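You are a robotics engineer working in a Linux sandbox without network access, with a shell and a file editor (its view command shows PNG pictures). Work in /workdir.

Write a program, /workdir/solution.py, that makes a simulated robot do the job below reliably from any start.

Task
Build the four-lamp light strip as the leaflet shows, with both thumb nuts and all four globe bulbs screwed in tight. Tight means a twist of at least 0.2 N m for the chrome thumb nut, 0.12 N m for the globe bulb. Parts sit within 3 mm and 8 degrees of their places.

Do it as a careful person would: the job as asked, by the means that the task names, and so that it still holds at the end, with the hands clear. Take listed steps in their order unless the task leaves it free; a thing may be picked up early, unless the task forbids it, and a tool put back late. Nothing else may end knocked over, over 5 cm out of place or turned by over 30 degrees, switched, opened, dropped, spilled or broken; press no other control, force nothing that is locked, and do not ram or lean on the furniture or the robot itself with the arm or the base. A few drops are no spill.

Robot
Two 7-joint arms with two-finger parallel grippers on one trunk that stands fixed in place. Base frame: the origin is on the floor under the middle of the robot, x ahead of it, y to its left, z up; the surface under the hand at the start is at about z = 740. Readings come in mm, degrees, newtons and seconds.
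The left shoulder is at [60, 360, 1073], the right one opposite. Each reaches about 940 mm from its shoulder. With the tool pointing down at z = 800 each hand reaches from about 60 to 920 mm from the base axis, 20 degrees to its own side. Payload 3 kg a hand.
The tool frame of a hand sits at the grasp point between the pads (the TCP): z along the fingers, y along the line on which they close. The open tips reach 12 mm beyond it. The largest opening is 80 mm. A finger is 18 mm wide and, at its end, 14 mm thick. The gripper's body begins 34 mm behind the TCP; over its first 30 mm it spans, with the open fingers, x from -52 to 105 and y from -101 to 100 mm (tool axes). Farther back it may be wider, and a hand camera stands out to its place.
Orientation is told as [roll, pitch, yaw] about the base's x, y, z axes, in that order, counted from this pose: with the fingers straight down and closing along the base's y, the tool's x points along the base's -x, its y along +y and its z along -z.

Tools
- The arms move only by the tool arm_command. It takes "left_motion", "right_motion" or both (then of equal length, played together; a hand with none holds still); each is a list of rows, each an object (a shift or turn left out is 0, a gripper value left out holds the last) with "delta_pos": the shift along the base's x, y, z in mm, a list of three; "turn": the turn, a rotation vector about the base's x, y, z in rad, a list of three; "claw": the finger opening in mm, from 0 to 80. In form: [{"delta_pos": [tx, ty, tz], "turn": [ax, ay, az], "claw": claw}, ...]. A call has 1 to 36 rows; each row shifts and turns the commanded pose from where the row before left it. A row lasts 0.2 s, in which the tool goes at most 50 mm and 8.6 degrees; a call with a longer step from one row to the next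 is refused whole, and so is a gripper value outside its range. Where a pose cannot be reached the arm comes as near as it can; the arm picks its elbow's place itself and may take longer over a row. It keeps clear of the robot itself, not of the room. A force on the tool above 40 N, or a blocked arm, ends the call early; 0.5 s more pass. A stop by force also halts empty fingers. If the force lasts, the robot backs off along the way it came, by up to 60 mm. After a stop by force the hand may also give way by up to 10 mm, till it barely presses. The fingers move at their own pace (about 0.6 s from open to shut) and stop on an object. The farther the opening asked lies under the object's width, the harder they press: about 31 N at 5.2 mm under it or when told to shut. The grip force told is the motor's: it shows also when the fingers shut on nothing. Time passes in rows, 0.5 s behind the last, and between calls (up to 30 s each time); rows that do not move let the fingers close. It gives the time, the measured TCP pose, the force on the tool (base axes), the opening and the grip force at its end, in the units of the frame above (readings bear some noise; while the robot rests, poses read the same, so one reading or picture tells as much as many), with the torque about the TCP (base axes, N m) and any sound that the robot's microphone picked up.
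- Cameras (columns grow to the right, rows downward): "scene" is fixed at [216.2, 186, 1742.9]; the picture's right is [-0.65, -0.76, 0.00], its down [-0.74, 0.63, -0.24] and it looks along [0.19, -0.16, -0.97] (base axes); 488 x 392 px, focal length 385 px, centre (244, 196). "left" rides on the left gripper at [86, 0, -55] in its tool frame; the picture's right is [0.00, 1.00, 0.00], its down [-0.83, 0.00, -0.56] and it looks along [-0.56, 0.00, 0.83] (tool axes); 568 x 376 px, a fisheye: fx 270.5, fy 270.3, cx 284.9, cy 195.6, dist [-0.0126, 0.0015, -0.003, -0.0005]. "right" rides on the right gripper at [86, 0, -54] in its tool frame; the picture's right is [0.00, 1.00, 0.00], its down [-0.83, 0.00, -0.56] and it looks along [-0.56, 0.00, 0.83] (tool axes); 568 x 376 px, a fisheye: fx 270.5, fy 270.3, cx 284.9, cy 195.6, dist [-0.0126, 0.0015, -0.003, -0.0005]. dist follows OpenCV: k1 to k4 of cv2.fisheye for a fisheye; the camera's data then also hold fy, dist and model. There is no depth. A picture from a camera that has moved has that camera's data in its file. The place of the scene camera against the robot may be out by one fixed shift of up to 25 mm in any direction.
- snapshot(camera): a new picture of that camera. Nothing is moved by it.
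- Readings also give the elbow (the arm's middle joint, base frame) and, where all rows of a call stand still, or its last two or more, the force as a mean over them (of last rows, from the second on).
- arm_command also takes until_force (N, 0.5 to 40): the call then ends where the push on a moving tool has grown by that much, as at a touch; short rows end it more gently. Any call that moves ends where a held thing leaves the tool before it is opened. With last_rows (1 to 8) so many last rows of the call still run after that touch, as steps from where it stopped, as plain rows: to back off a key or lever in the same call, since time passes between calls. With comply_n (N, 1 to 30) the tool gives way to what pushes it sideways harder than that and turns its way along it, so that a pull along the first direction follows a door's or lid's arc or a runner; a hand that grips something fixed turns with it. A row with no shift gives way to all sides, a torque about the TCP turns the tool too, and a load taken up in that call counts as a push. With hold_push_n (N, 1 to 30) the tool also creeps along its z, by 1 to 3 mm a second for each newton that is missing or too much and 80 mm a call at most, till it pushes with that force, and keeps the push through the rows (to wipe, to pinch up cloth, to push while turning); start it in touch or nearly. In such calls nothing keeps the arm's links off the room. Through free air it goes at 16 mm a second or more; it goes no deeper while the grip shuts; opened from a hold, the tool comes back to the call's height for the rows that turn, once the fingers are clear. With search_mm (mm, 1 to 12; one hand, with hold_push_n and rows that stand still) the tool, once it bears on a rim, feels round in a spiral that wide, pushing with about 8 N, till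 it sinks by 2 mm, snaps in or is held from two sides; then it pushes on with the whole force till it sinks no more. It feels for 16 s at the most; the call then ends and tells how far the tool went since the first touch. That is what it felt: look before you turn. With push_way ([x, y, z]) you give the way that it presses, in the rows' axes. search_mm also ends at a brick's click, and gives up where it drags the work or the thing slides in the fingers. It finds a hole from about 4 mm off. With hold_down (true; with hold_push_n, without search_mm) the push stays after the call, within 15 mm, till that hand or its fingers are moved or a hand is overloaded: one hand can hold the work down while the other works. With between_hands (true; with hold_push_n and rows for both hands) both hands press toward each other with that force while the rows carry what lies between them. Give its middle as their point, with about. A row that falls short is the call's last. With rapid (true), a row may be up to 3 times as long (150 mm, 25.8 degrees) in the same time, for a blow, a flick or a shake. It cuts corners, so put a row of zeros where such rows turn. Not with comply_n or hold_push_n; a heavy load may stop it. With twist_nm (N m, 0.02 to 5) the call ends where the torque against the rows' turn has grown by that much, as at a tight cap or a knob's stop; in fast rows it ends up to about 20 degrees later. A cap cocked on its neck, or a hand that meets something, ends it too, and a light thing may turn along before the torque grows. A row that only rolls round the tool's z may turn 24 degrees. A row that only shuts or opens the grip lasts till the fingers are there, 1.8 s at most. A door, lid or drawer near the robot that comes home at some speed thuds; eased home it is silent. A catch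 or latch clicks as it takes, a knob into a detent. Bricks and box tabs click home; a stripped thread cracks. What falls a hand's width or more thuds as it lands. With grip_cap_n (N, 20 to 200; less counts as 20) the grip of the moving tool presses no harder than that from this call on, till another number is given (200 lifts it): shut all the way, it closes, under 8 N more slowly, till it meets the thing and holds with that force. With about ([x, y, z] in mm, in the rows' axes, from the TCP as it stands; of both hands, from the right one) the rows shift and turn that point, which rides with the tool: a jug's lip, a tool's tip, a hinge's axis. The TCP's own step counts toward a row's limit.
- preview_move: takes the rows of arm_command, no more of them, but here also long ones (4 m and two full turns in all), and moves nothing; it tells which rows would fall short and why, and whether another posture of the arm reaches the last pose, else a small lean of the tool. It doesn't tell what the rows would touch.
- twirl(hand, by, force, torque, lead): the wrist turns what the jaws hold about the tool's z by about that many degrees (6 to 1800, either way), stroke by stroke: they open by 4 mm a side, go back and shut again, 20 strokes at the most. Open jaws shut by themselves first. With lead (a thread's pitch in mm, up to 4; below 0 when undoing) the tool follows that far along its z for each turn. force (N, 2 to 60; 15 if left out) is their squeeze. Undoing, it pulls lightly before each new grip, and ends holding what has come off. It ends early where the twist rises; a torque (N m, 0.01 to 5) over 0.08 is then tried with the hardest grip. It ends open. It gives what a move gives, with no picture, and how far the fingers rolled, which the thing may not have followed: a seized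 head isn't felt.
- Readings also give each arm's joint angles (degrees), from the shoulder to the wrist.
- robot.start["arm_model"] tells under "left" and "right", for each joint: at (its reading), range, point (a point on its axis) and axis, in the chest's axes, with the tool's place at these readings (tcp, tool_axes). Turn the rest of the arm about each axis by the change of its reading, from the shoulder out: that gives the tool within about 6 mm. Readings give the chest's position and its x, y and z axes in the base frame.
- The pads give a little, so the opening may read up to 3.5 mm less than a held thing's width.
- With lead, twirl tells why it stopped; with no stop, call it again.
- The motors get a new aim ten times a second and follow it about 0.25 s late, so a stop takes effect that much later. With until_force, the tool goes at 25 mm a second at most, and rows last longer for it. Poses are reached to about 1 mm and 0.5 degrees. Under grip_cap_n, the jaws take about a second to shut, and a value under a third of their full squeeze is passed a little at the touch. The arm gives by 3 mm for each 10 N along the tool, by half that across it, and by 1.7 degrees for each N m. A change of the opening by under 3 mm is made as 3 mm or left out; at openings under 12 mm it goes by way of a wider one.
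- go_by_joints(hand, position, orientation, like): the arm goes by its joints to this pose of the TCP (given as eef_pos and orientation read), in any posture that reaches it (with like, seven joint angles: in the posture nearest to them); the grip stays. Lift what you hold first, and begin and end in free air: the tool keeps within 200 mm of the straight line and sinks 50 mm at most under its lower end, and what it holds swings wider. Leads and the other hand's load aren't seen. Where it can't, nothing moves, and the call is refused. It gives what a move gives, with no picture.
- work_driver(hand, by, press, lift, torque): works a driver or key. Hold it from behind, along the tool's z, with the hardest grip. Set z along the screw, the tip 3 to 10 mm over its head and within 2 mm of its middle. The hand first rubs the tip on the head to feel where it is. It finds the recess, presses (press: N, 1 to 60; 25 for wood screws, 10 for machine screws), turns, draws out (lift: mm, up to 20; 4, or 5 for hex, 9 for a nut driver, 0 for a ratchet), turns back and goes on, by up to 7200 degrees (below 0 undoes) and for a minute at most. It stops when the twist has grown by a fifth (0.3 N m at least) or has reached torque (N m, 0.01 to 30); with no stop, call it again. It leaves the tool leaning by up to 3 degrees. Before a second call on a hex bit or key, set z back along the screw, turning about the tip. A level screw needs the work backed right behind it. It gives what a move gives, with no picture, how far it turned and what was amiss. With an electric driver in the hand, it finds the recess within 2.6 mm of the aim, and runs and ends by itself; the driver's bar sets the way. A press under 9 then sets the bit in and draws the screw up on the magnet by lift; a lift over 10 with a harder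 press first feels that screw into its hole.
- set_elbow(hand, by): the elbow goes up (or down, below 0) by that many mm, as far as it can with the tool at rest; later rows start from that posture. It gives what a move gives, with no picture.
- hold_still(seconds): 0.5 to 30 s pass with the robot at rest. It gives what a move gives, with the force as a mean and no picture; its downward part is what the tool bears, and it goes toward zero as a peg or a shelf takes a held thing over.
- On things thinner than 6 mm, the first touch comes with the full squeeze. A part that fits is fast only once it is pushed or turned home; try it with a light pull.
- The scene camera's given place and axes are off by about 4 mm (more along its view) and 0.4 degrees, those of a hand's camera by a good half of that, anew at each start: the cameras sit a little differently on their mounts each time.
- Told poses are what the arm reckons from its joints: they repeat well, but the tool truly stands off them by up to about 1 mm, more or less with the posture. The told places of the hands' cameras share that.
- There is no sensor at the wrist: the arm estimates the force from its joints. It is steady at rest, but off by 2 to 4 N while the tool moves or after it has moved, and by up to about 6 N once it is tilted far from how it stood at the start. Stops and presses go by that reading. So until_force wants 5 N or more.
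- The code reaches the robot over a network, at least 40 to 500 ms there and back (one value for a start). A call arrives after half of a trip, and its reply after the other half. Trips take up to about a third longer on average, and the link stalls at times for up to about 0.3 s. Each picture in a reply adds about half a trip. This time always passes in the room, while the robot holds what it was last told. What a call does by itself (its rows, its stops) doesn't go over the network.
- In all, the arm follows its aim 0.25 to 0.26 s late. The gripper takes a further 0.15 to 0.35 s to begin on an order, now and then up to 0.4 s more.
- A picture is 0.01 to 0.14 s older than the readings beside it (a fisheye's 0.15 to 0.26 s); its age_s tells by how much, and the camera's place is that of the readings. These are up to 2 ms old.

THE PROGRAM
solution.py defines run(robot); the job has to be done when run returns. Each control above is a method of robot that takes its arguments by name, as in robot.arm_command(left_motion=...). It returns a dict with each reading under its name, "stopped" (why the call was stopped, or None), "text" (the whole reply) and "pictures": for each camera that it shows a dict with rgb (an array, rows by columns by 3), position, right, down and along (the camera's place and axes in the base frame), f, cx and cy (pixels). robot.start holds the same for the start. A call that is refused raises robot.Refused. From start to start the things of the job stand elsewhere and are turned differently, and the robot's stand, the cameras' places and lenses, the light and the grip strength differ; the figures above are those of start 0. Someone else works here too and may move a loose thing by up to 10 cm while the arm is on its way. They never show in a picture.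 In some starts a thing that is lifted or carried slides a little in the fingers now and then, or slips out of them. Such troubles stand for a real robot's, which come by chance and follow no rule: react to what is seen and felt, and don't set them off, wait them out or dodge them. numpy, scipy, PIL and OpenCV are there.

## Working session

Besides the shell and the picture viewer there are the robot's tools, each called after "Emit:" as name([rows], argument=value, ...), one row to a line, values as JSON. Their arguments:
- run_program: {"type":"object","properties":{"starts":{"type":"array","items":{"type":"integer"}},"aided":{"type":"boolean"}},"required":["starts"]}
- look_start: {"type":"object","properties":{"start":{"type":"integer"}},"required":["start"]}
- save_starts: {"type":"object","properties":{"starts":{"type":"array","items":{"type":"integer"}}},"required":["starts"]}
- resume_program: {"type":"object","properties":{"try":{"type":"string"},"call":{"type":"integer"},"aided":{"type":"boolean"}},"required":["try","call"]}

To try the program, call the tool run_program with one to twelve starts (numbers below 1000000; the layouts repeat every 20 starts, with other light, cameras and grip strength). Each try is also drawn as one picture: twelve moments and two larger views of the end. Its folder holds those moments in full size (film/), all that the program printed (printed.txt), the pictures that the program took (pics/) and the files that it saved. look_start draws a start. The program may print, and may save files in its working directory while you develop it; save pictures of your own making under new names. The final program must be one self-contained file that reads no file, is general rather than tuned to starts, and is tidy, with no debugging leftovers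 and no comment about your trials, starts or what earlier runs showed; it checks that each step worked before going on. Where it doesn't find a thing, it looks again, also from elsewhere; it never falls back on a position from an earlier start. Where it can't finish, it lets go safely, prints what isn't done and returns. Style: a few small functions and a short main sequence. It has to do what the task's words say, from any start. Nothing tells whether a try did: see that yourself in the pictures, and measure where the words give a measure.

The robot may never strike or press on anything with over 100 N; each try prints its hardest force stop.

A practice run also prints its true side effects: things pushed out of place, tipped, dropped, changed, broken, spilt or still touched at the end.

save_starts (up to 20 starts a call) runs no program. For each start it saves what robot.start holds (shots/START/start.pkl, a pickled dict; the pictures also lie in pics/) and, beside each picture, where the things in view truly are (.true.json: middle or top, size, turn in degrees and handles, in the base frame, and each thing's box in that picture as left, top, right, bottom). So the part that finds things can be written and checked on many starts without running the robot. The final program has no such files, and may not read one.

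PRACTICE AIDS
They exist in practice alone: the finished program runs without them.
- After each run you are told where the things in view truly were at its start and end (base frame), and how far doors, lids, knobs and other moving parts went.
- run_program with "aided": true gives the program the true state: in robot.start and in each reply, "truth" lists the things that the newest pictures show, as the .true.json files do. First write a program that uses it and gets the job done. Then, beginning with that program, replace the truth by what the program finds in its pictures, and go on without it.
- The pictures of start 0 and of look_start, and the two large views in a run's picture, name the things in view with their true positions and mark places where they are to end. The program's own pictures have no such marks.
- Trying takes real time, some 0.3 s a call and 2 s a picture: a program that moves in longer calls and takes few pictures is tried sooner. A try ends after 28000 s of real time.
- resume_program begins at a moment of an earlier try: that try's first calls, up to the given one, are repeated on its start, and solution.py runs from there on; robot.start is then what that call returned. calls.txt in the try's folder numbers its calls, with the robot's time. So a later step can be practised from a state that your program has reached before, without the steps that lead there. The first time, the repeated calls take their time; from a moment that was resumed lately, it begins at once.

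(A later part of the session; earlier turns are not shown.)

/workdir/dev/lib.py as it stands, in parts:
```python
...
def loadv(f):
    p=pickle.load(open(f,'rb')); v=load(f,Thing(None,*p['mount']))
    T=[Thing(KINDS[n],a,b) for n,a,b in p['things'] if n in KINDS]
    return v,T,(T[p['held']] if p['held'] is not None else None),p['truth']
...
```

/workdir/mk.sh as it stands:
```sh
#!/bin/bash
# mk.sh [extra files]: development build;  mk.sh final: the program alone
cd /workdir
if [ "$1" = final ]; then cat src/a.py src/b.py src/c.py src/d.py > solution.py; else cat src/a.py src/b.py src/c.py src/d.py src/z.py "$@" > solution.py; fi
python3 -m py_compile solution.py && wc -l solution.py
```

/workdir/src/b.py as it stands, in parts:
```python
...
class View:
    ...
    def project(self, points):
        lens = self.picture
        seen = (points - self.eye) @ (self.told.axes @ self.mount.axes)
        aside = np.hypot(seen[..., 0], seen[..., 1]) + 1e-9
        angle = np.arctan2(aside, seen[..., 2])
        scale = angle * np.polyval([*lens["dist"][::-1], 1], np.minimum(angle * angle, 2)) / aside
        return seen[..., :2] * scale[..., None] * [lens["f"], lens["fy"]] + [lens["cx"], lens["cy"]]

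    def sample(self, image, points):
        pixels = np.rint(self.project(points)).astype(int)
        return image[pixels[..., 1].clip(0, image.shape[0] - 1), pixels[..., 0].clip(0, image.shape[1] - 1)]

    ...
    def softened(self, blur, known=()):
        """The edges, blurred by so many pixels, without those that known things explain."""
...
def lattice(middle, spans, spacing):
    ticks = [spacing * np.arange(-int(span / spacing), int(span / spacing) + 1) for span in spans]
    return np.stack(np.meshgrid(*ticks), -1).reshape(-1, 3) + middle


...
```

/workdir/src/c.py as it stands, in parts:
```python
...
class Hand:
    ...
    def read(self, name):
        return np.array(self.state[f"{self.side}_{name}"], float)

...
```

```bash
cd /workdir; for s in 0 1 4 5; do echo == $s; awk '/DONE spacer 105/{f=1} f' runs/021_start$s/log.txt | grep -E "grasp|seat|exact|wobble|DONE|lower|FOUND|reply" | cut -c1-210; done | head -220
```

```text
== 0
 232.7 DONE spacer 105.0 real 35s
 243.5   lower 767.3 True [574.   49.1 768. ] F [ 0.2  0.3 -0.8] 
 249.5   grasp [ 0.35  0.16 16.66] axis [  0.16  -0.08 -57.3 ] cover [486.33  49.45 817.44] yaw 89.88 tilt 0.2 [0.65 0.3 ] TRUE [486.0, 50.0, 829.0] foot 818.0 yaw -90.0 tilt 0
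 249.5   seat cover [484.78  49.32 757.31] yaw 89.90 tilt 0.0
 251.6   exact -90.29 [ -0.1   0.  -90.3] [485.   49.  825.2]
 253.8   lower 802.0 True [484.6  48.7 801.3] F [ 0.4  1.  -2.1] 
 260.8   wobble [484.9  49.6 786. ] [ 0.  0. -2.] [-0.01  0.06  0.04] 
 262.8   lower 771.5 False [484.8  48.9 773.9] F [ 1.6  0.5 -1.3] stopped in row 5 (left hand): the force on the tool changed by as much as was asked; the commanded pose now li
 266.1 DONE cover 0.0 real 51s
 275.5   lower 773.3 True [485.5  48.8 773.2] F [-0.1  1.  -0.1] 
 285.6   lower 766.4 False [574.   48.9 767.5] F [ 0.8  0.  -2.5] stopped in row 10 (left hand): the force on the tool changed by as much as was asked; the commanded pose now l
 297.7   lower 767.3 True [574.5  48.5 767.1] F [ 1.3  0.9 -0.3] 
 303.6   grasp [ 0.52  0.42 15.74] axis [  0.12  -0.19 -57.3 ] cover [485.79  49.22 816.66] yaw 89.75 tilt 0.1 [0.67 0.29] TRUE [486.0, 49.0, 828.0] foot 817.0 yaw -90.0 tilt 0
 303.6   seat cover [485.06  49.15 757.31] yaw 89.83 tilt 0.0
 305.8   exact -89.82 [ -0.1   0.  -89.9] [484.9  47.9 823.9]
 307.9   lower 801.1 True [484.7  48.2 800.4] F [ 0.1  0.3 -2. ] 
 314.9   wobble [484.3  48.  784.8] [ 1.3  0.6 -3.2] [0.02 0.28 0.05] 
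 316.7   lower 770.6 False [485.   47.7 773. ] F [ 0.5  0.3 -1.7] stopped in row 5 (left hand): the force on the tool changed by as much as was asked; the commanded pose now li
 319.9 DONE cover 0.0 real 42s
 329.4   lower 773.3 True [485.4  48.6 773.2] F [ 0.3 -0.6  0.2] 
 339.2   lower 766.2 True [574.7  47.9 767.2] F [ 0.   0.6 -0.1] 
 351.3   lower 767.3 True [574.8  46.9 766.7] F [ 0.6  1.3 -0.8] 
 357.5   grasp [ 0.94  0.34 15.36] axis [ -0.13   0.01 -57.3 ] cover [485.47  48.26 816.44] yaw 89.88 tilt 0.2 [0.68 0.29] TRUE [485.0, 48.0, 828.0] foot 817.0 yaw -90.0 tilt 0
 357.5   seat cover [485.07  49.23 757.31] yaw 89.86 tilt 0.0
 359.6   exact -90.02 [  0.1  -0.3 -90. ] [484.5  48.  823.2]
 361.8   lower 800.7 True [484.3  48.2 800.2] F [-0.1 -0.3 -3. ] 
 368.8   wobble [484.7  48.2 784. ] [ 0.2  0.3 -2.3] [0.08 0.09 0.1 ] 
 370.5   lower 770.2 False [484.3  48.1 772.6] F [-0.3  0.  -2. ] stopped in row 5 (left hand): the force on the tool changed by as much as was asked; the commanded pose now li
 373.9 DONE cover 0.0 real 45s
 383.4   lower 773.3 True [484.4  48.5 773.4] F [ 0.4  0.  -0.4] 
 393.4   lower 767.7 True [575.   47.2 767.3] F [-0.2  0.8 -3. ] 
 405.3   lower 767.3 True [575.4  47.9 766.4] F [ 1.1  1.3 -1.2] 
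 411.5   grasp [-0.18  0.26 15.11] axis [  0.35  -0.09 -57.3 ] cover [485.66  49.37 816.59] yaw 89.89 tilt 0.2 [0.67 0.28] TRUE [486.0, 50.0, 828.0] foot 817.0 yaw -90.0 tilt 0
 411.5   seat cover [484.91  49.23 757.31] yaw 89.88 tilt 0.0
 413.7   exact -90.11 [  0.    0.2 -90.1] [485.2  49.1 823.5]
 415.8   lower 800.4 True [484.6  49.  799.9] F [-1.   0.2 -2.8] 
 422.8   wobble [484.5  48.8 784. ] [ 0.5  0.4 -1.8] [0.01 0.16 0.02] 
 424.6   lower 769.9 False [484.4  48.9 772.6] F [-0.8  0.2 -2.1] stopped in row 5 (left hand): the force on the tool changed by as much as was asked; the commanded pose now li
 427.9 DONE cover 0.0 real 41s
 437.6   lower 773.3 True [484.3  48.2 772.6] F [-0.2  0.2  0.5] 
 447.3   lower 766.0 True [575.6  47.  766.7] F [-0.2  1.7  1.3] 
 459.6   lower 767.3 True [576.   47.9 766.8] F [-0.3 -0.4 -1.2] 
 465.6   grasp [-0.45  0.2  15.49] axis [  0.06   0.1  -57.3 ] cover [486.12  49.42 817.31] yaw 89.90 tilt 0.2 [0.67 0.29] TRUE [486.0, 50.0, 828.0] foot 818.0 yaw -90.0 tilt 0
 465.6   seat cover [485.02  49.32 757.31] yaw 89.86 tilt 0.0
 467.8   exact -90.03 [  0.1  -0.1 -90. ] [485.2  49.2 823.6]
 470.0   lower 800.8 True [485.3  50.2 801. ] F [ 0.7  0.2 -0.5] 
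 477.0   wobble [486.   49.9 784.7] [ 0.1 -0.2 -2.5] [0.03 0.05 0.06] 
 478.9   lower 770.3 False [485.8  50.  772.9] F [-0.1  0.8 -1.4] stopped in row 5 (left hand): the force on the tool changed by as much as was asked; the commanded pose now li
 482.1 DONE cover 0.0 real 45s
== 1
 265.8 DONE spacer 105.0 real 38s
 279.2   lower 766.8 True [573.2  49.6 767.4] F [ 1.9 -0.3 -1.4] 
 285.9   grasp [-0.4   0.29 16.79] axis [  0.14   0.03 -57.3 ] cover [485.59  49.9  816.71] yaw 89.88 tilt 0.1 [0.64 0.29] TRUE [485.0, 50.0, 828.0] foot 818.0 yaw -90.0 tilt 0
 285.9   seat cover [485.51  48.99 756.8 ] yaw 89.81 tilt 0.0
 288.6   exact -90.07 [  0.   0. -90.] [484.9  49.2 824.4]
 291.1   lower 801.6 True [485.2  48.9 801.4] F [-0.9  0.2 -4.7] 
 298.4   wobble [485.9  49.  785.5] [ 0.9 -1.  -3.6] [-0.09 -0.04  0.27] 
 300.4   lower 771.1 False [485.5  48.9 773.5] F [-0.5 -0.6 -2.5] stopped in row 5 (left hand): the force on the tool changed by as much as was asked; the commanded pose now li
 304.1 DONE cover 0.0 real 49s
 315.8   lower 772.8 True [486.5  48.7 772.3] F [ 0.8 -1.6  0. ] 
 327.1   lower 765.4 False [574.2  49.  766.5] F [ 1.3 -0.9 -3.6] stopped in row 10 (left hand): the force on the tool changed by as much as was asked; the commanded pose now l
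 341.7   lower 766.8 True [574.5  48.1 766.7] F [ 1.9  0.2 -1.5] 
 348.4   grasp [ 0.44  0.47 15.77] axis [  0.16   0.03 -57.3 ] cover [486.77  48.74 816.53] yaw 89.97 tilt 0.2 [0.65 0.28] TRUE [486.0, 49.0, 828.0] foot 818.0 yaw -90.0 tilt 0
 348.4   seat cover [485.69  48.93 756.8 ] yaw 89.79 tilt 0.0
 351.4   exact -90.19 [  0.    0.  -90.1] [485.8  48.  823. ]
 353.8   lower 800.6 True [485.8  48.4 799.7] F [-0.2  0.7 -2.6] 
 361.1   wobble [486.  48. 784.] [ 0.8 -0.5 -3.4] [ 0.01 -0.03 -0.16] 
 363.1   lower 770.1 False [486.   48.1 772.6] F [-1.2  1.  -2.3] stopped in row 5 (left hand): the force on the tool changed by as much as was asked; the commanded pose now li
 366.8 DONE cover 0.0 real 51s
 378.6   lower 772.8 True [487.1  48.9 773. ] F [ 0.5 -0.5 -0.7] 
 389.8   lower 766.0 True [575.8  49.4 766.7] F [ 1.1 -0.6 -1.3] 
 404.8   lower 766.8 True [574.9  48.  766.7] F [-0.6 -0.7 -1.9] 
 411.6   grasp [ 0.87  0.16 15.71] axis [  0.16   0.11 -57.3 ] cover [485.96  49.17 816.29] yaw 89.86 tilt 0.2 [0.7  0.28] TRUE [485.0, 50.0, 828.0] foot 817.0 yaw -90.0 tilt 0
 411.6   seat cover [485.54  49.08 756.8 ] yaw 89.86 tilt 0.0
 414.4   exact -90.10 [  0.    0.  -90.1] [485.4  48.  823.3]
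 416.9   lower 800.5 True [485.1  47.8 800. ] F [-0.5 -0.7 -3.2] 
 424.1   wobble [485.6  47.8 783.7] [ 1.  -0.9 -3.5] [ 0.    0.08 -0.03] 
 426.2   lower 770.0 False [485.7  47.6 772.7] F [ 0.2 -0.9 -1.8] stopped in row 5 (left hand): the force on the tool changed by as much as was asked; the commanded pose now li
 430.1 DONE cover 0.0 real 52s
 442.1   lower 772.8 True [485.6  48.4 772.4] F [ 0.3 -1.5 -2.1] 
 453.1   lower 765.8 True [575.2  48.1 766.4] F [ 0.5  0.4 -2.7] 
 467.7   lower 766.8 True [575.8  47.3 766.6] F [ 1.1 -0.3 -0.4] 
 474.4   grasp [ 0.63  0.44 15.71] axis [  0.07   0.02 -57.3 ] cover [486.54  48.41 816.09] yaw 89.93 tilt 0.2 [0.63 0.28] TRUE [486.0, 49.0, 828.0] foot 817.0 yaw -90.0 tilt 0
 474.4   seat cover [485.68  49.05 756.8 ] yaw 89.83 tilt 0.0
 477.3   exact -90.19 [  0.   -0.1 -90.1] [485.4  48.1 822.8]
 479.8   lower 800.5 True [485.6  47.7 800.5] F [ 0.  -2.  -2.6] 
 487.0   wobble [485.3  47.5 783.9] [-0.2 -2.2 -2.6] [ 0.2  -0.04  0.1 ] 
 489.0   lower 770.0 False [485.8  47.9 772.5] F [-1.7 -1.4 -3.7] stopped in row 5 (left hand): the force on the tool changed by as much as was asked; the commanded pose now li
 492.9 DONE cover 0.0 real 52s
 504.7   lower 772.8 True [486.2  48.4 772.8] F [ 0.3 -1.4  1.3] 
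 516.3   lower 766.2 False [575.6  48.5 767. ] F [ 0.3 -0.1 -3.5] stopped in row 10 (left hand): the force on the tool changed by as much as was asked; the commanded pose now l
 531.0   lower 766.8 True [575.9  47.4 766.8] F [ 2.  -1.3 -1.8] 
 537.7   grasp [ 0.2   0.32 15.04] axis [  0.48  -0.19 -57.3 ] cover [486.54  49.28 816.46] yaw 89.58 tilt 0.2 [0.66 0.27] TRUE [486.0, 50.0, 828.0] foot 816.0 yaw -90.0 tilt 0
 537.7   seat cover [485.52  48.83 756.8 ] yaw 89.84 tilt 0.0
 545.0   exact -90.24 [ -0.3   0.7 -90.2] [485.6  47.7 822.6]
 547.5   lower 799.8 True [485.7  48.3 799.3] F [ 0.5 -1.  -3.3] 
 554.7   wobble [485.5  48.2 783.1] [ 0.4 -0.8 -1.4] [0.02 0.05 0.07] 
 556.9   lower 769.3 False [485.4  48.  771.8] F [-0.1 -1.2 -1.6] stopped in row 5 (left hand): the force on the tool changed by as much as was asked; the commanded pose now li
 560.7 DONE cover 0.0 real 52s
== 4
 268.7 DONE spacer 105.0 real 71s
 280.1   lower 767.5 True [573.3  49.9 767.2] F [-2.  -1.1 -0.3] 
 286.3   grasp [-0.32  0.17 15.43] axis [  0.37   0.02 -57.3 ] cover [485.07  49.9  817.57] yaw 89.99 tilt 0.3 [0.68 0.29] TRUE [485.0, 50.0, 828.0] foot 818.0 yaw -90.0 tilt 0
 286.3   seat cover [484.71  49.16 757.5 ] yaw 89.80 tilt 0.0
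 290.6   exact -90.20 [  0.3   0.5 -90.1] [485.4  49.5 824.4]
 292.8   lower 800.9 True [484.9  49.5 800.7] F [ 0.2  0.9 -1.5] 
 299.9   wobble [484.7  49.4 784.5] [-1.7 -1.  -1. ] [ 0.09 -0.13  0.02] 
 301.9   lower 770.4 False [485.2  48.8 773.2] F [ 0.1 -2.4 -0.2] stopped in row 5 (left hand): the force on the tool changed by as much as was asked; the commanded pose now li
 305.4 DONE cover 0.0 real 54s
 315.4   lower 773.5 True [485.1  49.2 773.4] F [-0.1 -0.2  1.1] 
 325.7   lower 766.9 True [573.4  49.4 767.7] F [0.2 1.3 0.1] 
 338.5   lower 767.5 True [572.9  48.8 767.9] F [-0.6 -2.1  1.4] 
 344.8   grasp [-0.03 -0.13 16.04] axis [  0.38  -0.01 -57.3 ] cover [484.77  48.99 817.36] yaw 89.82 tilt 0.3 [0.7  0.29] TRUE [485.0, 49.0, 828.0] foot 818.0 yaw -90.0 tilt 0
 344.8   seat cover [484.61  49.3  757.5 ] yaw 89.77 tilt 0.0
 347.2   exact -90.25 [  0.    0.1 -90.2] [484.8  49.  824.4]
 349.6   lower 801.5 True [484.7  49.4 801.4] F [-1.1 -1.3 -1.4] 
 356.7   wobble [484.6  49.  785.5] [-1.7  0.1 -2.5] [ 0.03 -0.18  0.02] 
 358.3   lower 771.0 True [485.   49.2 773.5] F [-0.2 -0.3  3.3] 
 362.2 DONE cover 0.0 real 52s
 372.3   lower 773.5 True [484.4  49.2 773.5] F [-1.7 -0.8  0.8] 
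 382.7   lower 766.7 True [573.2  49.3 767.7] F [ 0.7 -2.1 -2. ] 
 395.5   lower 767.5 True [573.6  48.9 768.2] F [-0.1 -0.9 -0.2] 
 401.9   grasp [ 0.18  0.12 16.52] axis [  0.38   0.01 -57.3 ] cover [485.12  49.5  817.98] yaw 89.80 tilt 0.3 [0.7 0.3] TRUE [485.0, 50.0, 829.0] foot 818.0 yaw -90.0 tilt 0
 401.9   seat cover [484.66  49.32 757.5 ] yaw 89.80 tilt 0.0
 404.2   exact -90.20 [  0.    0.1 -90.2] [484.6  48.5 825.3]
 406.5   lower 802.0 True [484.2  49.1 801.8] F [-1.5 -0.3 -1. ] 
 410.9   wobble [486.   48.9 799.4] [-0.9 -0.8 -1.4] [-0.01 -0.05 -0.02] stopped in row 19 (left hand): the force on the tool changed
 413.8   lower 771.5 False [486.1  48.8 774.3] F [-1.9 -0.6 -2.7] stopped in row 10 (left hand): the force on the tool changed by as much as was asked; the commanded pose now l
 417.3 DONE cover 0.0 real 48s
 427.5   lower 773.5 True [485.9  48.5 773.4] F [-1.5  1.1  1.9] 
 437.6   lower 767.5 True [574.1  48.1 767.4] F [-0.7 -0.5 -0.3] 
 450.3   lower 767.5 True [574.5  47.7 767.2] F [-0.6  0.3  2.6] 
 456.6   grasp [ 0.01 -0.12 15.5 ] axis [  0.28   0.11 -57.3 ] cover [485.11  48.81 817.6 ] yaw 89.90 tilt 0.3 [0.7  0.29] TRUE [485.0, 49.0, 828.0] foot 818.0 yaw -90.0 tilt 0
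 456.6   seat cover [484.62  49.14 757.5 ] yaw 89.79 tilt 0.0
 459.1   exact -90.21 [  0.2   0.  -90.1] [484.9  49.4 823.7]
 461.4   lower 801.0 True [484.6  49.2 800.8] F [-0.7 -1.5 -1.9] 
 468.4   wobble [484.7  49.3 784.8] [-0.3 -1.2 -2.4] [-0.03  0.06 -0.06] 
 470.3   lower 770.5 False [484.9  49.5 773.4] F [ 0.8 -1.  -1.8] stopped in row 5 (left hand): the force on the tool changed by as much as was asked; the commanded pose now li
 473.8 DONE cover 0.0 real 49s
 484.3   lower 773.5 True [484.6  49.1 773.4] F [-1.3 -1.  -0.2] 
 494.4   lower 766.5 True [574.4  46.4 767.3] F [-3.  -0.5  2.6] 
 507.2   lower 767.5 True [574.5  47.1 766.1] F [ 0.4 -1.7  1.2] 
 511.3   reply [574.2  46.9 831.8] 44.3 stopped in row 7 (left hand): the held thing left the tool; the commanded pose is now the measured one
 523.2 FOUND AGAIN cover [574.44  46.01 751.5 ] yaw 89.98 tilt 0.0 TRUE [575.0, 47.0, 762.0] foot 752.0 yaw -90.0 tilt 0
 560.7   lower 767.5 True [575.   46.3 767.5] F [ 0.4 -1.4  1.7] 
 567.1   grasp [ 0.   -0.09 15.74] axis [  0.29   0.   -57.3 ] cover [484.44  49.7  817.76] yaw 89.91 tilt 0.3 [0.69 0.29] TRUE [485.0, 50.0, 829.0] foot 818.0 yaw -90.0 tilt 0
 567.1   seat cover [484.56  49.07 757.5 ] yaw 89.78 tilt 0.0
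 577.1   exact -90.24 [ -0.3   0.4 -90.3] [484.7  48.9 824.1]
 579.4   lower 801.2 True [484.3  48.9 801.1] F [-1.2 -0.9 -2.5] 
 586.4   wobble [484.2  48.9 785.2] [-1.  -2.3 -2.4] [ 0.15 -0.1   0.01] 
 588.5   lower 770.7 False [485.   48.5 773.3] F [ 1.2 -1.1 -1.2] stopped in row 5 (left hand): the force on the tool changed by as much as was asked; the commanded pose now li
 592.0 DONE cover 0.0 real 148s
== 5
 307.8 DONE spacer 105.0 real 36s
 323.1   lower 766.7 True [573.8  49.5 766.4] F [-1.  -0.5  0.6] 
 329.6   grasp [ 0.54  0.13 15.77] axis [  0.11  -0.2  -57.3 ] cover [486.1   49.14 816.53] yaw 89.86 tilt 0.1 [0.72 0.3 ] TRUE [486.0, 49.0, 829.0] foot 818.0 yaw -90.0 tilt 0
 329.6   seat cover [484.69  49.63 756.69] yaw 89.85 tilt 0.0
 332.2   exact -90.21 [ -0.1   0.  -90.2] [485.4  49.3 823.3]
 334.6   lower 800.5 True [485.4  48.8 800. ] F [ 0.7 -0.4 -1.8] 
 341.8   wobble [484.8  48.9 784.5] [-0.4  1.4 -1. ] [ 0.03 -0.05  0.01] 
 344.0   lower 770.0 False [485.   48.5 772.1] F [ 0.7  1.2 -1.4] stopped in row 5 (left hand): the force on the tool changed by as much as was asked; the commanded pose now li
 347.7 DONE cover 0.0 real 50s
 359.1   lower 772.7 True [485.7  48.7 772.7] F [-0.1  0.3  0.6] 
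 370.0   lower 765.8 True [573.4  50.4 766.8] F [-0.6  1.  -0.8] 
 384.5   lower 766.7 True [573.6  50.  766.8] F [0.2 0.1 0.3] 
 391.1   grasp [ 0.09  0.35 16.5 ] axis [  0.13  -0.1  -57.3 ] cover [485.12  49.38 817.2 ] yaw 89.79 tilt 0.1 [0.72 0.3 ] TRUE [485.0, 49.0, 829.0] foot 818.0 yaw -90.0 tilt 0
 391.1   seat cover [484.83  49.63 756.69] yaw 89.86 tilt 0.0
 393.8   exact -90.04 [ -0.2   0.  -90.1] [484.7  49.5 824.4]
 396.1   lower 801.2 True [484.5  49.  801.3] F [ 0.3  0.6 -2. ] 
 403.4   wobble [484.   49.3 785.4] [ 0.4  0.6 -1.8] [0.14 0.06 0.02] 
 405.1   lower 770.7 True [484.5  49.6 773.2] F [0.4 1.4 4.2] 
 409.4 DONE cover 0.0 real 50s
 420.7   lower 772.7 True [484.8  49.9 772.4] F [0.2 0.4 1.2] 
 431.6   lower 765.7 True [574.   50.4 766.4] F [-1.1  1.4  0.2] 
 445.9   lower 766.7 True [575.1  50.4 766.8] F [1.3 1.1 1.1] 
 452.7   grasp [-0.3   0.3  16.11] axis [  0.13  -0.11 -57.3 ] cover [485.47  49.29 816.09] yaw 89.74 tilt 0.1 [0.7 0.3] TRUE [485.0, 50.0, 828.0] foot 817.0 yaw -90.0 tilt 0
 452.7   seat cover [484.73  49.51 756.69] yaw 89.85 tilt 0.0
 455.3   exact -90.10 [ -0.1   0.  -90.2] [484.8  49.4 823.1]
 457.7   lower 800.8 True [485.2  49.5 800.6] F [-0.7 -0.6 -1.4] 
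 464.9   wobble [484.9  50.  784.4] [-0.6  0.8 -2.1] [ 0.   -0.08  0.05] 
 466.8   lower 770.3 False [485.1  50.  772.7] F [-1.2 -0.1 -0.3] stopped in row 5 (left hand): the force on the tool changed by as much as was asked; the commanded pose now li
 470.4 DONE cover 0.0 real 48s
 481.6   lower 772.7 True [485.6  49.4 772.3] F [0.9 0.  0.1] 
 492.2   lower 765.6 True [574.5  49.6 766.4] F [ 0.2 -0.2  1. ] 
 506.8   lower 766.7 True [575.5  49.2 766.5] F [-0.9  0.6  1.3] 
 513.4   grasp [ 0.73  0.46 15.85] axis [  0.06   0.21 -57.3 ] cover [485.52  49.3  816.35] yaw 89.57 tilt 0.2 [0.7 0.3] TRUE [485.0, 49.0, 828.0] foot 818.0 yaw -90.0 tilt 0
 513.4   seat cover [484.88  49.53 756.69] yaw 89.85 tilt 0.0
 520.6   exact -90.03 [  0.1  -0.1 -90.1] [484.3  48.6 823.8]
 523.0   lower 800.5 True [484.8  48.7 800.6] F [-0.2  1.2 -0.6] 
 530.2   wobble [484.4  49.2 784.1] [-1.   0.6 -1.6] [ 0.09 -0.07  0.02] 
 532.2   lower 770.0 False [484.3  48.9 772.4] F [ 0.3  1.3 -2.2] stopped in row 5 (left hand): the force on the tool changed by as much as was asked; the commanded pose now li
 535.8 DONE cover 0.0 real 52s
 547.3   lower 772.7 True [484.2  49.7 772.5] F [-0.4 -0.8  1.2] 
 558.1   lower 765.8 True [575.   49.5 766.2] F [-1.2  0.5  0.6] 
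 572.2   lower 766.7 True [575.2  48.9 767.1] F [0.3 1.2 1.5] 
 578.8   grasp [ 0.47  0.14 15.52] axis [  0.13  -0.01 -57.3 ] cover [485.25  49.17 816.88] yaw 90.02 tilt 0.1 [0.7 0.3] TRUE [485.0, 49.0, 829.0] foot 818.0 yaw -90.0 tilt 0
 578.8   seat cover [484.69  49.86 756.69] yaw 89.82 tilt 0.0
 581.4   exact -90.40 [  0.    0.  -90.4] [484.4  49.4 822.8]
 583.8   lower 800.2 True [484.5  48.7 799.4] F [-0.1 -0.3 -1.6] 
 591.0   wobble [484.1  48.7 783.7] [-0.8  0.3 -1.2] [ 0.09 -0.22  0.05] 
 593.0   lower 769.7 False [484.5  48.9 772.3] F [-0.3  1.2 -0.5] stopped in row 5 (left hand): the force on the tool changed by as much as was asked; the commanded pose now li
 596.7 DONE cover 0.0 real 62s
```

```bash
cd /workdir; ./mk.sh
```

```text
1022 solution.py
```

Emit:
run_program(starts=[0,1,15,17], aided=true)

```text
start 0: the program ran to its end; ended at 1266 s after 380 calls; force stops 0; side effects: none; picture: runs/022_start0/film.png
truly, at the start (base frame, mm): porcelain lampholder middle [333.0, 220.0, 775.0], turned -90.0 degrees; brass lamp sleeve middle [397.0, 222.0, 764.0], turned -90.0 degrees; porcelain lampholder middle [333.0, 155.0, 775.0], turned -90.0 degrees; brass lamp sleeve middle [397.0, 155.0, 764.0], turned -90.0 degrees; porcelain lampholder middle [333.0, -55.0, 775.0], turned -90.0 degrees; brass lamp sleeve middle [397.0, -55.0, 764.0], turned -90.0 degrees; porcelain lampholder middle [333.0, -120.0, 775.0], turned -90.0 degrees; brass lamp sleeve middle [397.0, -122.0, 764.0], turned -90.0 degrees; black spacer middle [333.0, 85.0, 762.0], turned -90.0 degrees; black spacer middle [333.0, 15.0, 762.0], turned -90.0 degrees; chrome lamp cover middle [573.0, 50.0, 762.0], turned -90.0 degrees; chrome thumb nut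 middle [397.0, 85.0, 761.0], turned -90.0 degrees; chrome thumb nut middle [397.0, 15.0, 761.0], turned -90.0 degrees; globe bulb middle [335.0, 295.0, 789.0], turned -90.0 degrees; globe bulb middle [419.0, 295.0, 789.0], turned -90.0 degrees; globe bulb middle [335.0, -195.0, 789.0], turned -90.0 degrees
truly, at the end (base frame, mm): porcelain lampholder middle [484.0, 208.0, 779.0], turned -92.0 degrees; brass lamp sleeve middle [485.0, 208.0, 791.0], turned -46.0 degrees; porcelain lampholder middle [484.0, 103.0, 779.0], turned -90.0 degrees; brass lamp sleeve middle [484.0, 103.0, 791.0], turned -150.0 degrees; porcelain lampholder middle [484.0, -2.0, 779.0], turned -91.0 degrees; brass lamp sleeve middle [484.0, -2.0, 791.0], turned -90.0 degrees; porcelain lampholder middle [484.0, -108.0, 779.0], turned -91.0 degrees; brass lamp sleeve middle [484.0, -107.0, 791.0], turned -46.0 degrees; chrome lamp cover middle [484.0, 50.0, 768.0], turned -90.0 degrees; chrome thumb nut middle [484.0, 155.0, 788.0], turned -78.0 degrees; chrome thumb nut middle [484.0, -55.0, 788.0], turned -139.0 degrees; globe bulb middle [484.0, 208.0, 820.0], turned -92.0 degrees; globe bulb middle [484.0, 103.0, 820.0], turned -61.0 degrees; globe bulb middle [484.0, -108.0, 820.0], turned -92.0 degrees; globe bulb middle [484.0, -2.0, 820.0], turned -62.0 degrees; lamp parts board middle [455.0, 50.0, 755.0], turned -90.0 degrees
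145 FOUND AGAIN lampholder [325.47 -28.6  751.05] yaw -0.69 tilt 0.0 TRUE [326.0, -28.0, 775.0] foot 752.0 yaw -91.0 tilt 0

start 1: the program ran to its end; ended at 1369 s after 391 calls; force stops 0; side effects: none; picture: runs/022_start1/film.png
truly, at the start (base frame, mm): porcelain lampholder middle [333.0, 220.0, 775.0], turned -90.0 degrees; brass lamp sleeve middle [397.0, 222.0, 764.0], turned -90.0 degrees; porcelain lampholder middle [333.0, 155.0, 775.0], turned -90.0 degrees; brass lamp sleeve middle [397.0, 155.0, 764.0], turned -90.0 degrees; porcelain lampholder middle [333.0, -55.0, 775.0], turned -90.0 degrees; brass lamp sleeve middle [397.0, -55.0, 764.0], turned -90.0 degrees; porcelain lampholder middle [333.0, -120.0, 775.0], turned -90.0 degrees; brass lamp sleeve middle [397.0, -122.0, 764.0], turned -90.0 degrees; black spacer middle [333.0, 85.0, 762.0], turned -90.0 degrees; black spacer middle [333.0, 15.0, 762.0], turned -90.0 degrees; chrome lamp cover middle [573.0, 50.0, 762.0], turned -90.0 degrees; chrome thumb nut middle [397.0, 85.0, 761.0], turned -90.0 degrees; chrome thumb nut middle [397.0, 15.0, 761.0], turned -90.0 degrees; globe bulb middle [335.0, 295.0, 789.0], turned -90.0 degrees; globe bulb middle [419.0, 295.0, 789.0], turned -90.0 degrees; globe bulb middle [335.0, -195.0, 789.0], turned -90.0 degrees
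truly, at the end (base frame, mm): porcelain lampholder middle [486.0, 208.0, 779.0], turned -91.0 degrees; brass lamp sleeve middle [486.0, 208.0, 791.0], turned 13.0 degrees; porcelain lampholder middle [485.0, 103.0, 779.0], turned -91.0 degrees; brass lamp sleeve middle [485.0, 103.0, 791.0], turned -150.0 degrees; porcelain lampholder middle [485.0, -2.0, 779.0], turned -91.0 degrees; brass lamp sleeve middle [485.0, -2.0, 791.0], turned -75.0 degrees; porcelain lampholder middle [484.0, -107.0, 779.0], turned 179.0 degrees; brass lamp sleeve middle [485.0, -107.0, 791.0], turned -39.0 degrees; chrome lamp cover middle [485.0, 50.0, 768.0], turned -91.0 degrees; chrome thumb nut middle [485.0, 156.0, 788.0], turned -87.0 degrees; chrome thumb nut middle [485.0, -54.0, 788.0], turned -125.0 degrees; globe bulb middle [486.0, 208.0, 820.0], turned -92.0 degrees; globe bulb middle [485.0, 103.0, 820.0], turned -61.0 degrees; globe bulb middle [484.0, -107.0, 820.0], turned -91.0 degrees; globe bulb middle [485.0, -2.0, 820.0], turned -62.0 degrees; lamp back pan middle [485.0, 51.0, 772.0], turned -90.0 degrees
751 FOUND AGAIN sleeve [ 388.41 -119.05  750.82] yaw -0.50 tilt 0.0 TRUE [388.0, -118.0, 764.0] foot 752.0 yaw -85.0 tilt 0

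start 15: the program ran to its end; ended at 1281 s after 374 calls; force stops 0; side effects: none; picture: runs/022_start15/film.png
truly, at the start (base frame, mm): porcelain lampholder middle [333.0, 220.0, 775.0], turned -90.0 degrees; brass lamp sleeve middle [397.0, 222.0, 764.0], turned -90.0 degrees; porcelain lampholder middle [333.0, 155.0, 775.0], turned -90.0 degrees; brass lamp sleeve middle [397.0, 155.0, 764.0], turned -90.0 degrees; porcelain lampholder middle [333.0, -55.0, 775.0], turned -90.0 degrees; brass lamp sleeve middle [397.0, -55.0, 764.0], turned -90.0 degrees; porcelain lampholder middle [333.0, -120.0, 775.0], turned -90.0 degrees; brass lamp sleeve middle [397.0, -122.0, 764.0], turned -90.0 degrees; black spacer middle [333.0, 85.0, 762.0], turned -90.0 degrees; black spacer middle [333.0, 15.0, 762.0], turned -90.0 degrees; chrome lamp cover middle [573.0, 50.0, 762.0], turned -90.0 degrees; chrome thumb nut middle [397.0, 85.0, 761.0], turned -90.0 degrees; chrome thumb nut middle [397.0, 15.0, 761.0], turned -90.0 degrees; globe bulb middle [335.0, 295.0, 789.0], turned -90.0 degrees; globe bulb middle [419.0, 295.0, 789.0], turned -90.0 degrees; globe bulb middle [335.0, -195.0, 789.0], turned -90.0 degrees
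truly, at the end (base frame, mm): porcelain lampholder middle [485.0, 208.0, 779.0], turned -90.0 degrees; brass lamp sleeve middle [485.0, 208.0, 791.0], turned 14.0 degrees; porcelain lampholder middle [485.0, 103.0, 779.0], turned -91.0 degrees; brass lamp sleeve middle [485.0, 102.0, 791.0], turned -89.0 degrees; porcelain lampholder middle [484.0, -2.0, 779.0], turned -92.0 degrees; brass lamp sleeve middle [484.0, -3.0, 791.0], turned -89.0 degrees; porcelain lampholder middle [484.0, -107.0, 779.0], turned 178.0 degrees; brass lamp sleeve middle [485.0, -107.0, 791.0], turned -50.0 degrees; chrome lamp cover middle [485.0, 50.0, 768.0], turned -91.0 degrees; chrome thumb nut middle [485.0, 155.0, 788.0], turned -88.0 degrees; chrome thumb nut middle [484.0, -55.0, 788.0], turned -140.0 degrees; globe bulb middle [485.0, 208.0, 820.0], turned -91.0 degrees; globe bulb middle [485.0, 103.0, 820.0], turned -62.0 degrees; globe bulb middle [484.0, -107.0, 820.0], turned -92.0 degrees; globe bulb middle [484.0, -2.0, 820.0], turned -62.0 degrees; lamp parts board middle [455.0, 50.0, 755.0], turned -90.0 degrees
169 FOUND AGAIN lampholder [323.59 161.31 750.48] yaw -0.55 tilt 0.0 TRUE [324.0, 161.0, 775.0] foot 752.0 yaw -90.0 tilt 0

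start 17: the program ran to its end; ended at 769 s after 251 calls; force stops 1, the hardest at 44 N; side effects: none; picture: runs/022_start17/film.png
truly, at the start (base frame, mm): porcelain lampholder middle [333.0, 220.0, 775.0], turned -90.0 degrees; brass lamp sleeve middle [397.0, 222.0, 764.0], turned -90.0 degrees; porcelain lampholder middle [333.0, 155.0, 775.0], turned -90.0 degrees; brass lamp sleeve middle [397.0, 155.0, 764.0], turned -90.0 degrees; porcelain lampholder middle [333.0, -55.0, 775.0], turned -90.0 degrees; brass lamp sleeve middle [397.0, -55.0, 764.0], turned -90.0 degrees; porcelain lampholder middle [333.0, -120.0, 775.0], turned -90.0 degrees; brass lamp sleeve middle [397.0, -122.0, 764.0], turned -90.0 degrees; black spacer middle [333.0, 85.0, 762.0], turned -90.0 degrees; black spacer middle [333.0, 15.0, 762.0], turned -90.0 degrees; chrome lamp cover middle [573.0, 50.0, 762.0], turned -90.0 degrees; chrome thumb nut middle [397.0, 85.0, 761.0], turned -90.0 degrees; chrome thumb nut middle [397.0, 15.0, 761.0], turned -90.0 degrees; globe bulb middle [335.0, 295.0, 789.0], turned -90.0 degrees; globe bulb middle [419.0, 295.0, 789.0], turned -90.0 degrees; globe bulb middle [335.0, -195.0, 789.0], turned -90.0 degrees
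truly, at the end (base frame, mm): porcelain lampholder middle [486.0, 208.0, 779.0], turned -90.0 degrees; brass lamp sleeve middle [397.0, 222.0, 764.0], turned -90.0 degrees; porcelain lampholder middle [485.0, 103.0, 779.0], turned -89.0 degrees; brass lamp sleeve middle [397.0, 155.0, 764.0], turned -90.0 degrees; porcelain lampholder middle [485.0, -2.0, 779.0], turned -90.0 degrees; brass lamp sleeve middle [370.0, -46.0, 768.0], turned -109.0 degrees; porcelain lampholder middle [485.0, -107.0, 779.0], turned 180.0 degrees; brass lamp sleeve middle [397.0, -122.0, 764.0], turned -90.0 degrees; chrome lamp cover middle [485.0, 50.0, 768.0], turned -90.0 degrees; chrome thumb nut middle [485.0, 155.0, 788.0], turned -87.0 degrees; chrome thumb nut middle [485.0, -55.0, 788.0], turned -127.0 degrees; globe bulb middle [335.0, 295.0, 789.0], turned -91.0 degrees; globe bulb middle [419.0, 295.0, 789.0], turned -90.0 degrees; globe bulb middle [335.0, -195.0, 789.0], turned -90.0 degrees; globe bulb middle [419.0, -195.0, 789.0], turned -90.0 degrees; lamp parts board middle [455.0, 50.0, 755.0], turned -90.0 degrees
688   reply [397.1 -55.9 838.2] 0.0 stopped in row 7 (left hand): the held thing left the tool; the commanded pose is now the measured one
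698 FOUND AGAIN sleeve [359.33 -43.82 766.38] yaw 40.87 tilt 89.5 TRUE [370.0, -47.0, 768.0] foot 745.0 yaw -108.0 tilt 90
750   reply [383.9 324.1 805. ] 31.5 stopped in row 8 (left hand): the force on the tool passed its limit at 44 N (the readings are from after the stop); the commanded pose is now the measured one
Stopped: the arm was stopped on its way. Not fitted: sleeve, sleeve, sleeve, sleeve, bulb, bulb, bulb, bulb
```

```bash
cd /workdir; awk '$1>660' runs/022_start17/log.txt | cut -c1-260; tail -25 runs/022_start17/calls.txt | cut -c1-200; ls runs/022_start17/film
```

```text
 662.3   nip True
 664.6 TIGHT real 376s
 672.2 look 42 [486.1  -4.  855.9] [-0.1  0.2  0.2] cmd [485.77  -3.78 855.4 ] [ 0.08  0.08 -0.04]
 672.2   follow back pan [485.26  48.74 751.07] yaw 89.80 tilt 0.0
 672.2   sight lampholder [485.14  -3.51 755.07] yaw -0.19 tilt 0.0 TRUE [485.0, -2.0, 779.0] foot 756.0 yaw -90.0 tilt 0
 676.5 look 43 [397.2 -56.2 839.8] [-0.1  0.1 30.2] cmd [397.02 -55.99 839.54] [30.08  0.04 -0.04]
 676.5   follow back pan [485.03  48.96 751.07] yaw 89.93 tilt 0.0
 676.5   measure True sleeve [396.77 -55.96 751.07] yaw 0.20 tilt 0.0 [0.67 1.  ] TRUE [397.0, -55.0, 764.0] foot 752.0 yaw -90.0 tilt 0
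 679.6 look 44 [397.2 -55.6 798.9] [-0.1  0.1 30.2] cmd [396.77 -55.96 798.37] [30.08  0.04 -0.04]
 679.6   measure True sleeve [396.81 -55.87 751.07] yaw 0.20 tilt 0.0 [0.69 1.  ] TRUE [397.0, -55.0, 764.0] foot 752.0 yaw -90.0 tilt 0
 683.5   lower 771.1 True [397.4 -55.5 771.8] F [ 0.3 -0.7 -1. ] 
 685.2   hold 32.1 [ 0.66  0.03 20.73]
 688.0   reply [397.1 -55.9 838.2] 0.0 stopped in row 7 (left hand): the held thing left the tool; the commanded pose is now the measured one
 691.4 look 45 [436.6   8.7 881.3] [-0.1 15.1  0.1] cmd [436.54   8.73 881.16] [ 0.04 15.04 -0.04]
 693.9 look 46 [ 436.7 -121.3  881. ] [-0.2 15.1  0.1] cmd [ 436.58 -121.27  881.04] [ 0.04 15.04 -0.08]
 698.1 look 47 [396.7 -96.9 880.9] [  0.   14.7 -90. ] cmd [396.58 -96.51 881.  ] [-90.    14.88   0.  ]
 698.1   search 12s [('0.50', 'sleeve [359.33 -43.82 766.38] yaw 40.87 tilt 89.5')]
 698.1 FOUND AGAIN sleeve [359.33 -43.82 766.38] yaw 40.87 tilt 89.5 TRUE [370.0, -47.0, 768.0] foot 745.0 yaw -108.0 tilt 90
 715.8 look 48 [484.5  -2.8 854.9] [ 0.2  0.  -0.1] cmd [484.82  -3.1  855.  ] [-0.04  0.    0.08]
 715.8   follow back pan [485.08  48.93 751.07] yaw 89.79 tilt 0.0
 715.8   sight lampholder [484.72  -3.28 755.07] yaw -0.19 tilt 0.0 TRUE [485.0, -2.0, 779.0] foot 756.0 yaw -90.0 tilt 0
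 726.2 look 49 [377.7 -50.  848.6] [  0.    0.  162.1] cmd [378.   -49.82 848.49] [-197.91    0.      0.  ]
 726.2   follow back pan [484.91  48.28 751.07] yaw 89.77 tilt 0.0
 726.2   measure True sleeve [358.95 -43.93 766.38] yaw 40.71 tilt 89.5 [0.59 1.  ] TRUE [370.0, -47.0, 768.0] foot 745.0 yaw -108.0 tilt 90
 729.3 look 50 [378.  -50.  807.3] [  0.1  -0.1 162.2] cmd [377.98 -50.09 807.42] [-197.91    0.      0.  ]
 729.3   measure True sleeve [359.13 -43.98 766.38] yaw 40.42 tilt 89.5 [0.48 1.  ] TRUE [370.0, -47.0, 768.0] foot 745.0 yaw -108.0 tilt 90
 734.1   lower 766.5 True [377.5 -50.4 766.6] F [-0.4 -0.4 -0.6] 
 735.9   hold 31.5 [-19.36   0.02   0.26]
 748.0   reply [385.4 327.2 849.6] 31.5 left hand out of reach, approached as far as the arm can: row 20 (row 20: the arm would meet the robot's body; short by 15.0 mm and 2.0 degrees)
 750.0   reply [383.9 324.1 805. ] 31.5 stopped in row 8 (left hand): the force on the tool passed its limit at 44 N (the readings are from after the stop); the commanded pose is now the measured one
 761.6   lower 765.6 False [378.2 -49.4 766.7] F [1.2 0.3 0.1] stopped in row 10 (left hand): the force on the tool changed by as much as was asked; the commanded pose now l
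227 698.1 s arm_command
228 698.3 s snapshot
229 714.1 s arm_command
230 715.8 s arm_command
231 716.0 s snapshot
232 720.0 s arm_command
233 721.5 s arm_command
234 726.2 s arm_command
235 726.4 s snapshot
236 729.3 s arm_command
237 729.5 s snapshot
238 730.6 s arm_command
239 734.1 s arm_command
240 735.9 s arm_command
241 742.6 s arm_command
242 748.0 s arm_command
243 750.0 s arm_command
244 751.9 s arm_command
245 756.4 s arm_command
246 758.7 s arm_command
247 761.6 s arm_command
248 762.8 s arm_command
249 765.0 s arm_command
250 767.3 s arm_command
251 769.0 s arm_command
00_0s.png
01_52s.png
02_76s.png
03_98s.png
04_119s.png
05_152s.png
06_181s.png
07_229s.png
08_274s.png
09_450s.png
10_641s.png
11_769s.png
```

View /workdir/runs/022_start17/film.png

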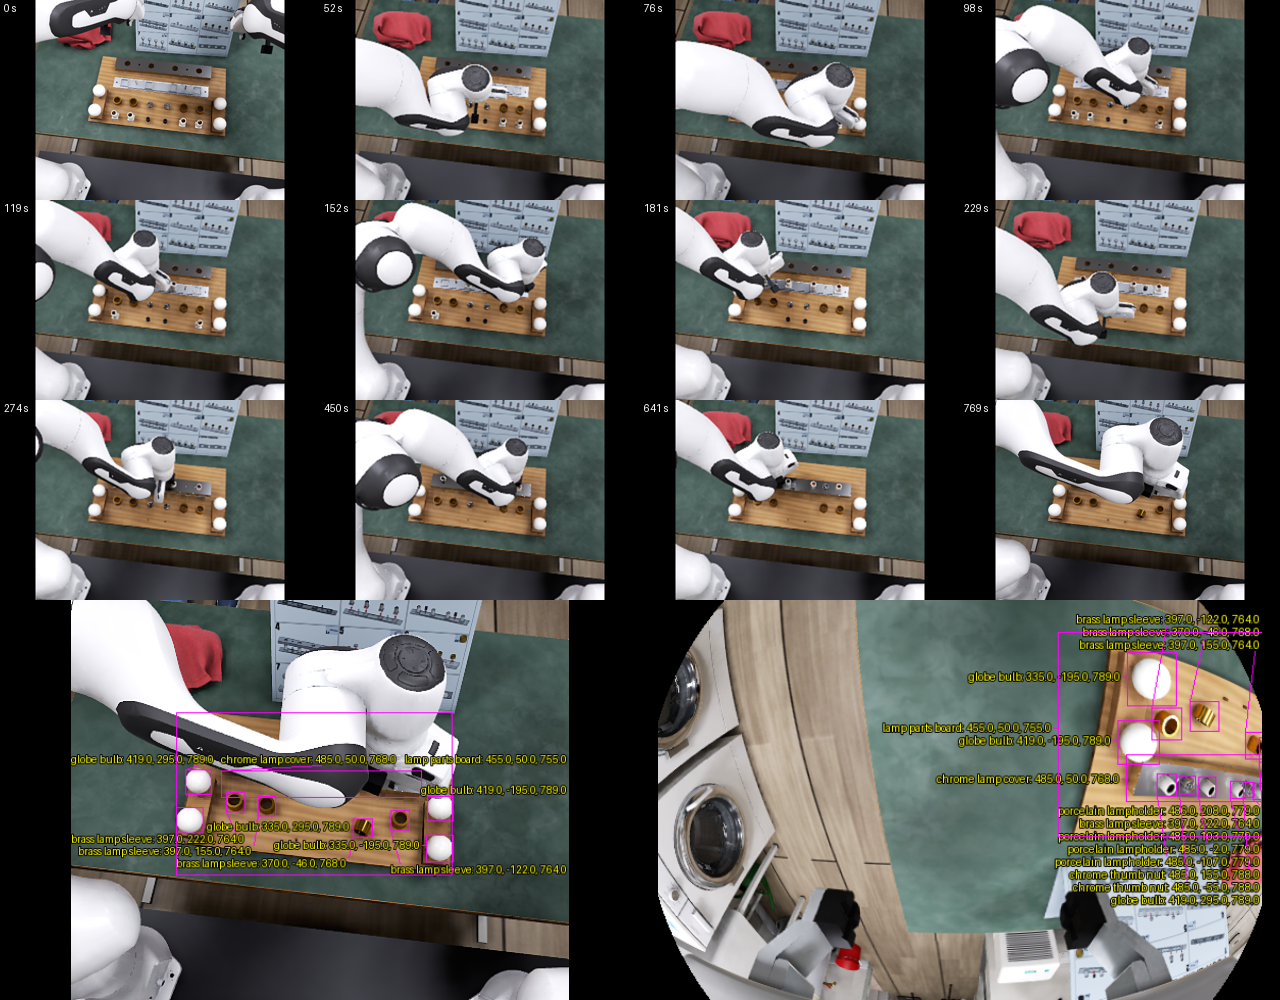

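```bash
cd /workdir; cat > dev/t13.py <<'E'
exec(open('/workdir/dev/lib.py').read())
ims=[]
for k in range(3):
    v,T,held,truth=loadv(f'runs/022_start17/v00{k}.pkl')
    im=v.picture['rgb'].copy()
    for p in lattice([450,380,739],[200,300,0],50):
        u=v.project(p); cv2.circle(im,(int(u[0]),int(u[1])),1,(255,0,255),-1)
    ims.append(im[::-1,::-1,::-1])
    if k==1:
        clutter=np.abs(v.softened(1.5)); spots=lattice([450,380,739],[80,200,0],20)
        c=np.array([v.sample(clutter,lattice(s-[40,0,0],[90,115,0],5)).mean()*1e4 for s in spots])
        print(c.reshape(21,9).round(0)); print(spots[np.argmin(c+np.linalg.norm(spots-[485,50,751],axis=1)/10)])
        ims.append(cv2.cvtColor((clutter*255).clip(0,255).astype(np.uint8),cv2.COLOR_GRAY2BGR)[::-1,::-1])
cv2.imwrite('m.png',np.vstack([np.hstack(ims[:2]),np.hstack(ims[2:])]))
E
python3 dev/t13.py; sed -n '/^241 /,/^243 /p' runs/022_start17/calls.txt; cat dev/e_pos.py | head -40
```

```text
[[1895. 1995. 2208. 2160. 2069. 2042. 2034. 2234. 2058.]
 [1843. 1945. 2154. 2079. 1988. 1959. 1923. 2089. 1903.]
 [1819. 1914. 2115. 2033. 1947. 1920. 1867. 2003. 1816.]
 [1907. 2021. 2211. 2098. 1975. 1921. 1860. 1964. 1766.]
 [1734. 1848. 2016. 1911. 1823. 1769. 1700. 1785. 1623.]
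 [1526. 1636. 1783. 1687. 1618. 1577. 1511. 1584. 1439.]
 [1382. 1492. 1622. 1525. 1466. 1428. 1356. 1401. 1282.]
 [1296. 1403. 1517. 1428. 1362. 1310. 1227. 1244. 1133.]
 [1096. 1200. 1296. 1211. 1167. 1117. 1038. 1041.  946.]
 [ 868.  969. 1049.  985.  976.  946.  874.  865.  803.]
 [ 780.  869.  933.  874.  853.  806.  733.  697.  646.]
 [ 596.  656.  715.  675.  671.  637.  588.  575.  537.]
 [ 444.  476.  525.  504.  518.  514.  485.  469.  440.]
 [ 356.  386.  414.  405.  414.  417.  410.  397.  380.]
 [ 236.  264.  274.  257.  241.  229.  227.  218.  209.]
 [ 104.  105.  109.  112.  116.  117.  120.  121.  128.]
 [ 117.  107.  110.  112.  116.  118.  121.  121.  129.]
 [ 170.  116.  112.  113.  115.  116.  118.  118.  129.]
 [ 446.  388.  380.  374.  365.  373.  367.  376.  391.]
 [ 660.  622.  585.  553.  540.  551.  536.  547.  563.]
 [ 903.  894.  866.  803.  779.  793.  786.  784.  796.]]
[370 480 739]
241 742.6 s arm_command
242 748.0 s arm_command
243 750.0 s arm_command
def run(robot):
    np.set_printoptions(precision=2, suppress=True, sign=' ', floatmode='fixed')
    f = open('log2.txt', 'w')
    Hand(robot, "right").move([400, -420, TABLE_Z + 310])
    h = Hand(robot, 'left')
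    def rep(tag, n=4):
        P = [h.read('eef_pos')]; O = [h.read('orientation')]
        for _ in range(n - 1):
            h.send([{}]); P.append(h.read('eef_pos')); O.append(h.read('orientation'))
        print('%-14s' % tag, 'first', P[0] - h.pos, 'mean', np.mean(P[1:], 0) - h.pos, 'sd', np.std(P[1:], 0), 'ori', wrap(np.mean(O[1:], 0)[::-1] - h.angles), 'F', h.read('force'), file=f, flush=True)
    h.move([485, 0, 900], [-30, 0, 0], rest=3); rep('arrive', 8)
    for k in range(3):
        h.move(h.pos - 10 * UP, pace=3, rest=2); rep('down 10')
    for k in range(2):
        h.move(h.pos - 3 * UP, pace=1.5, rest=2); rep('down 3')
    h.move(h.pos + 36 * UP, pace=6, rest=2); rep('up 36')
    h.move(h.pos - 20 * UP, pace=3, rest=0, until_force=7); rep('down 20 uf')
    for d in ([.4, 0, 0], [-.4, 0, 0], [0, .4, 0], [0, -.4, 0]):
        for k in range(4):
            h.move(h.pos + d, rest=2); rep('step %s' % d[:2])
    for k in range(2):
        h.move(h.pos - 3 * UP, pace=1.5, rest=2); rep('down 3')
    for k in range(4):
        h.move(h.pos, h.angles + [0.15, 0, 0], rest=2); rep('yaw .15')
    for k in range(4):
        h.move([400, 100 * k - 100, 900], rest=0); h.move([485, 0, 900], rest=0); h.move([485, 0, 870], pace=10, rest=3); rep('come back')
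        h.move(h.pos - 15 * UP, pace=3, rest=2); rep('down 15')
```

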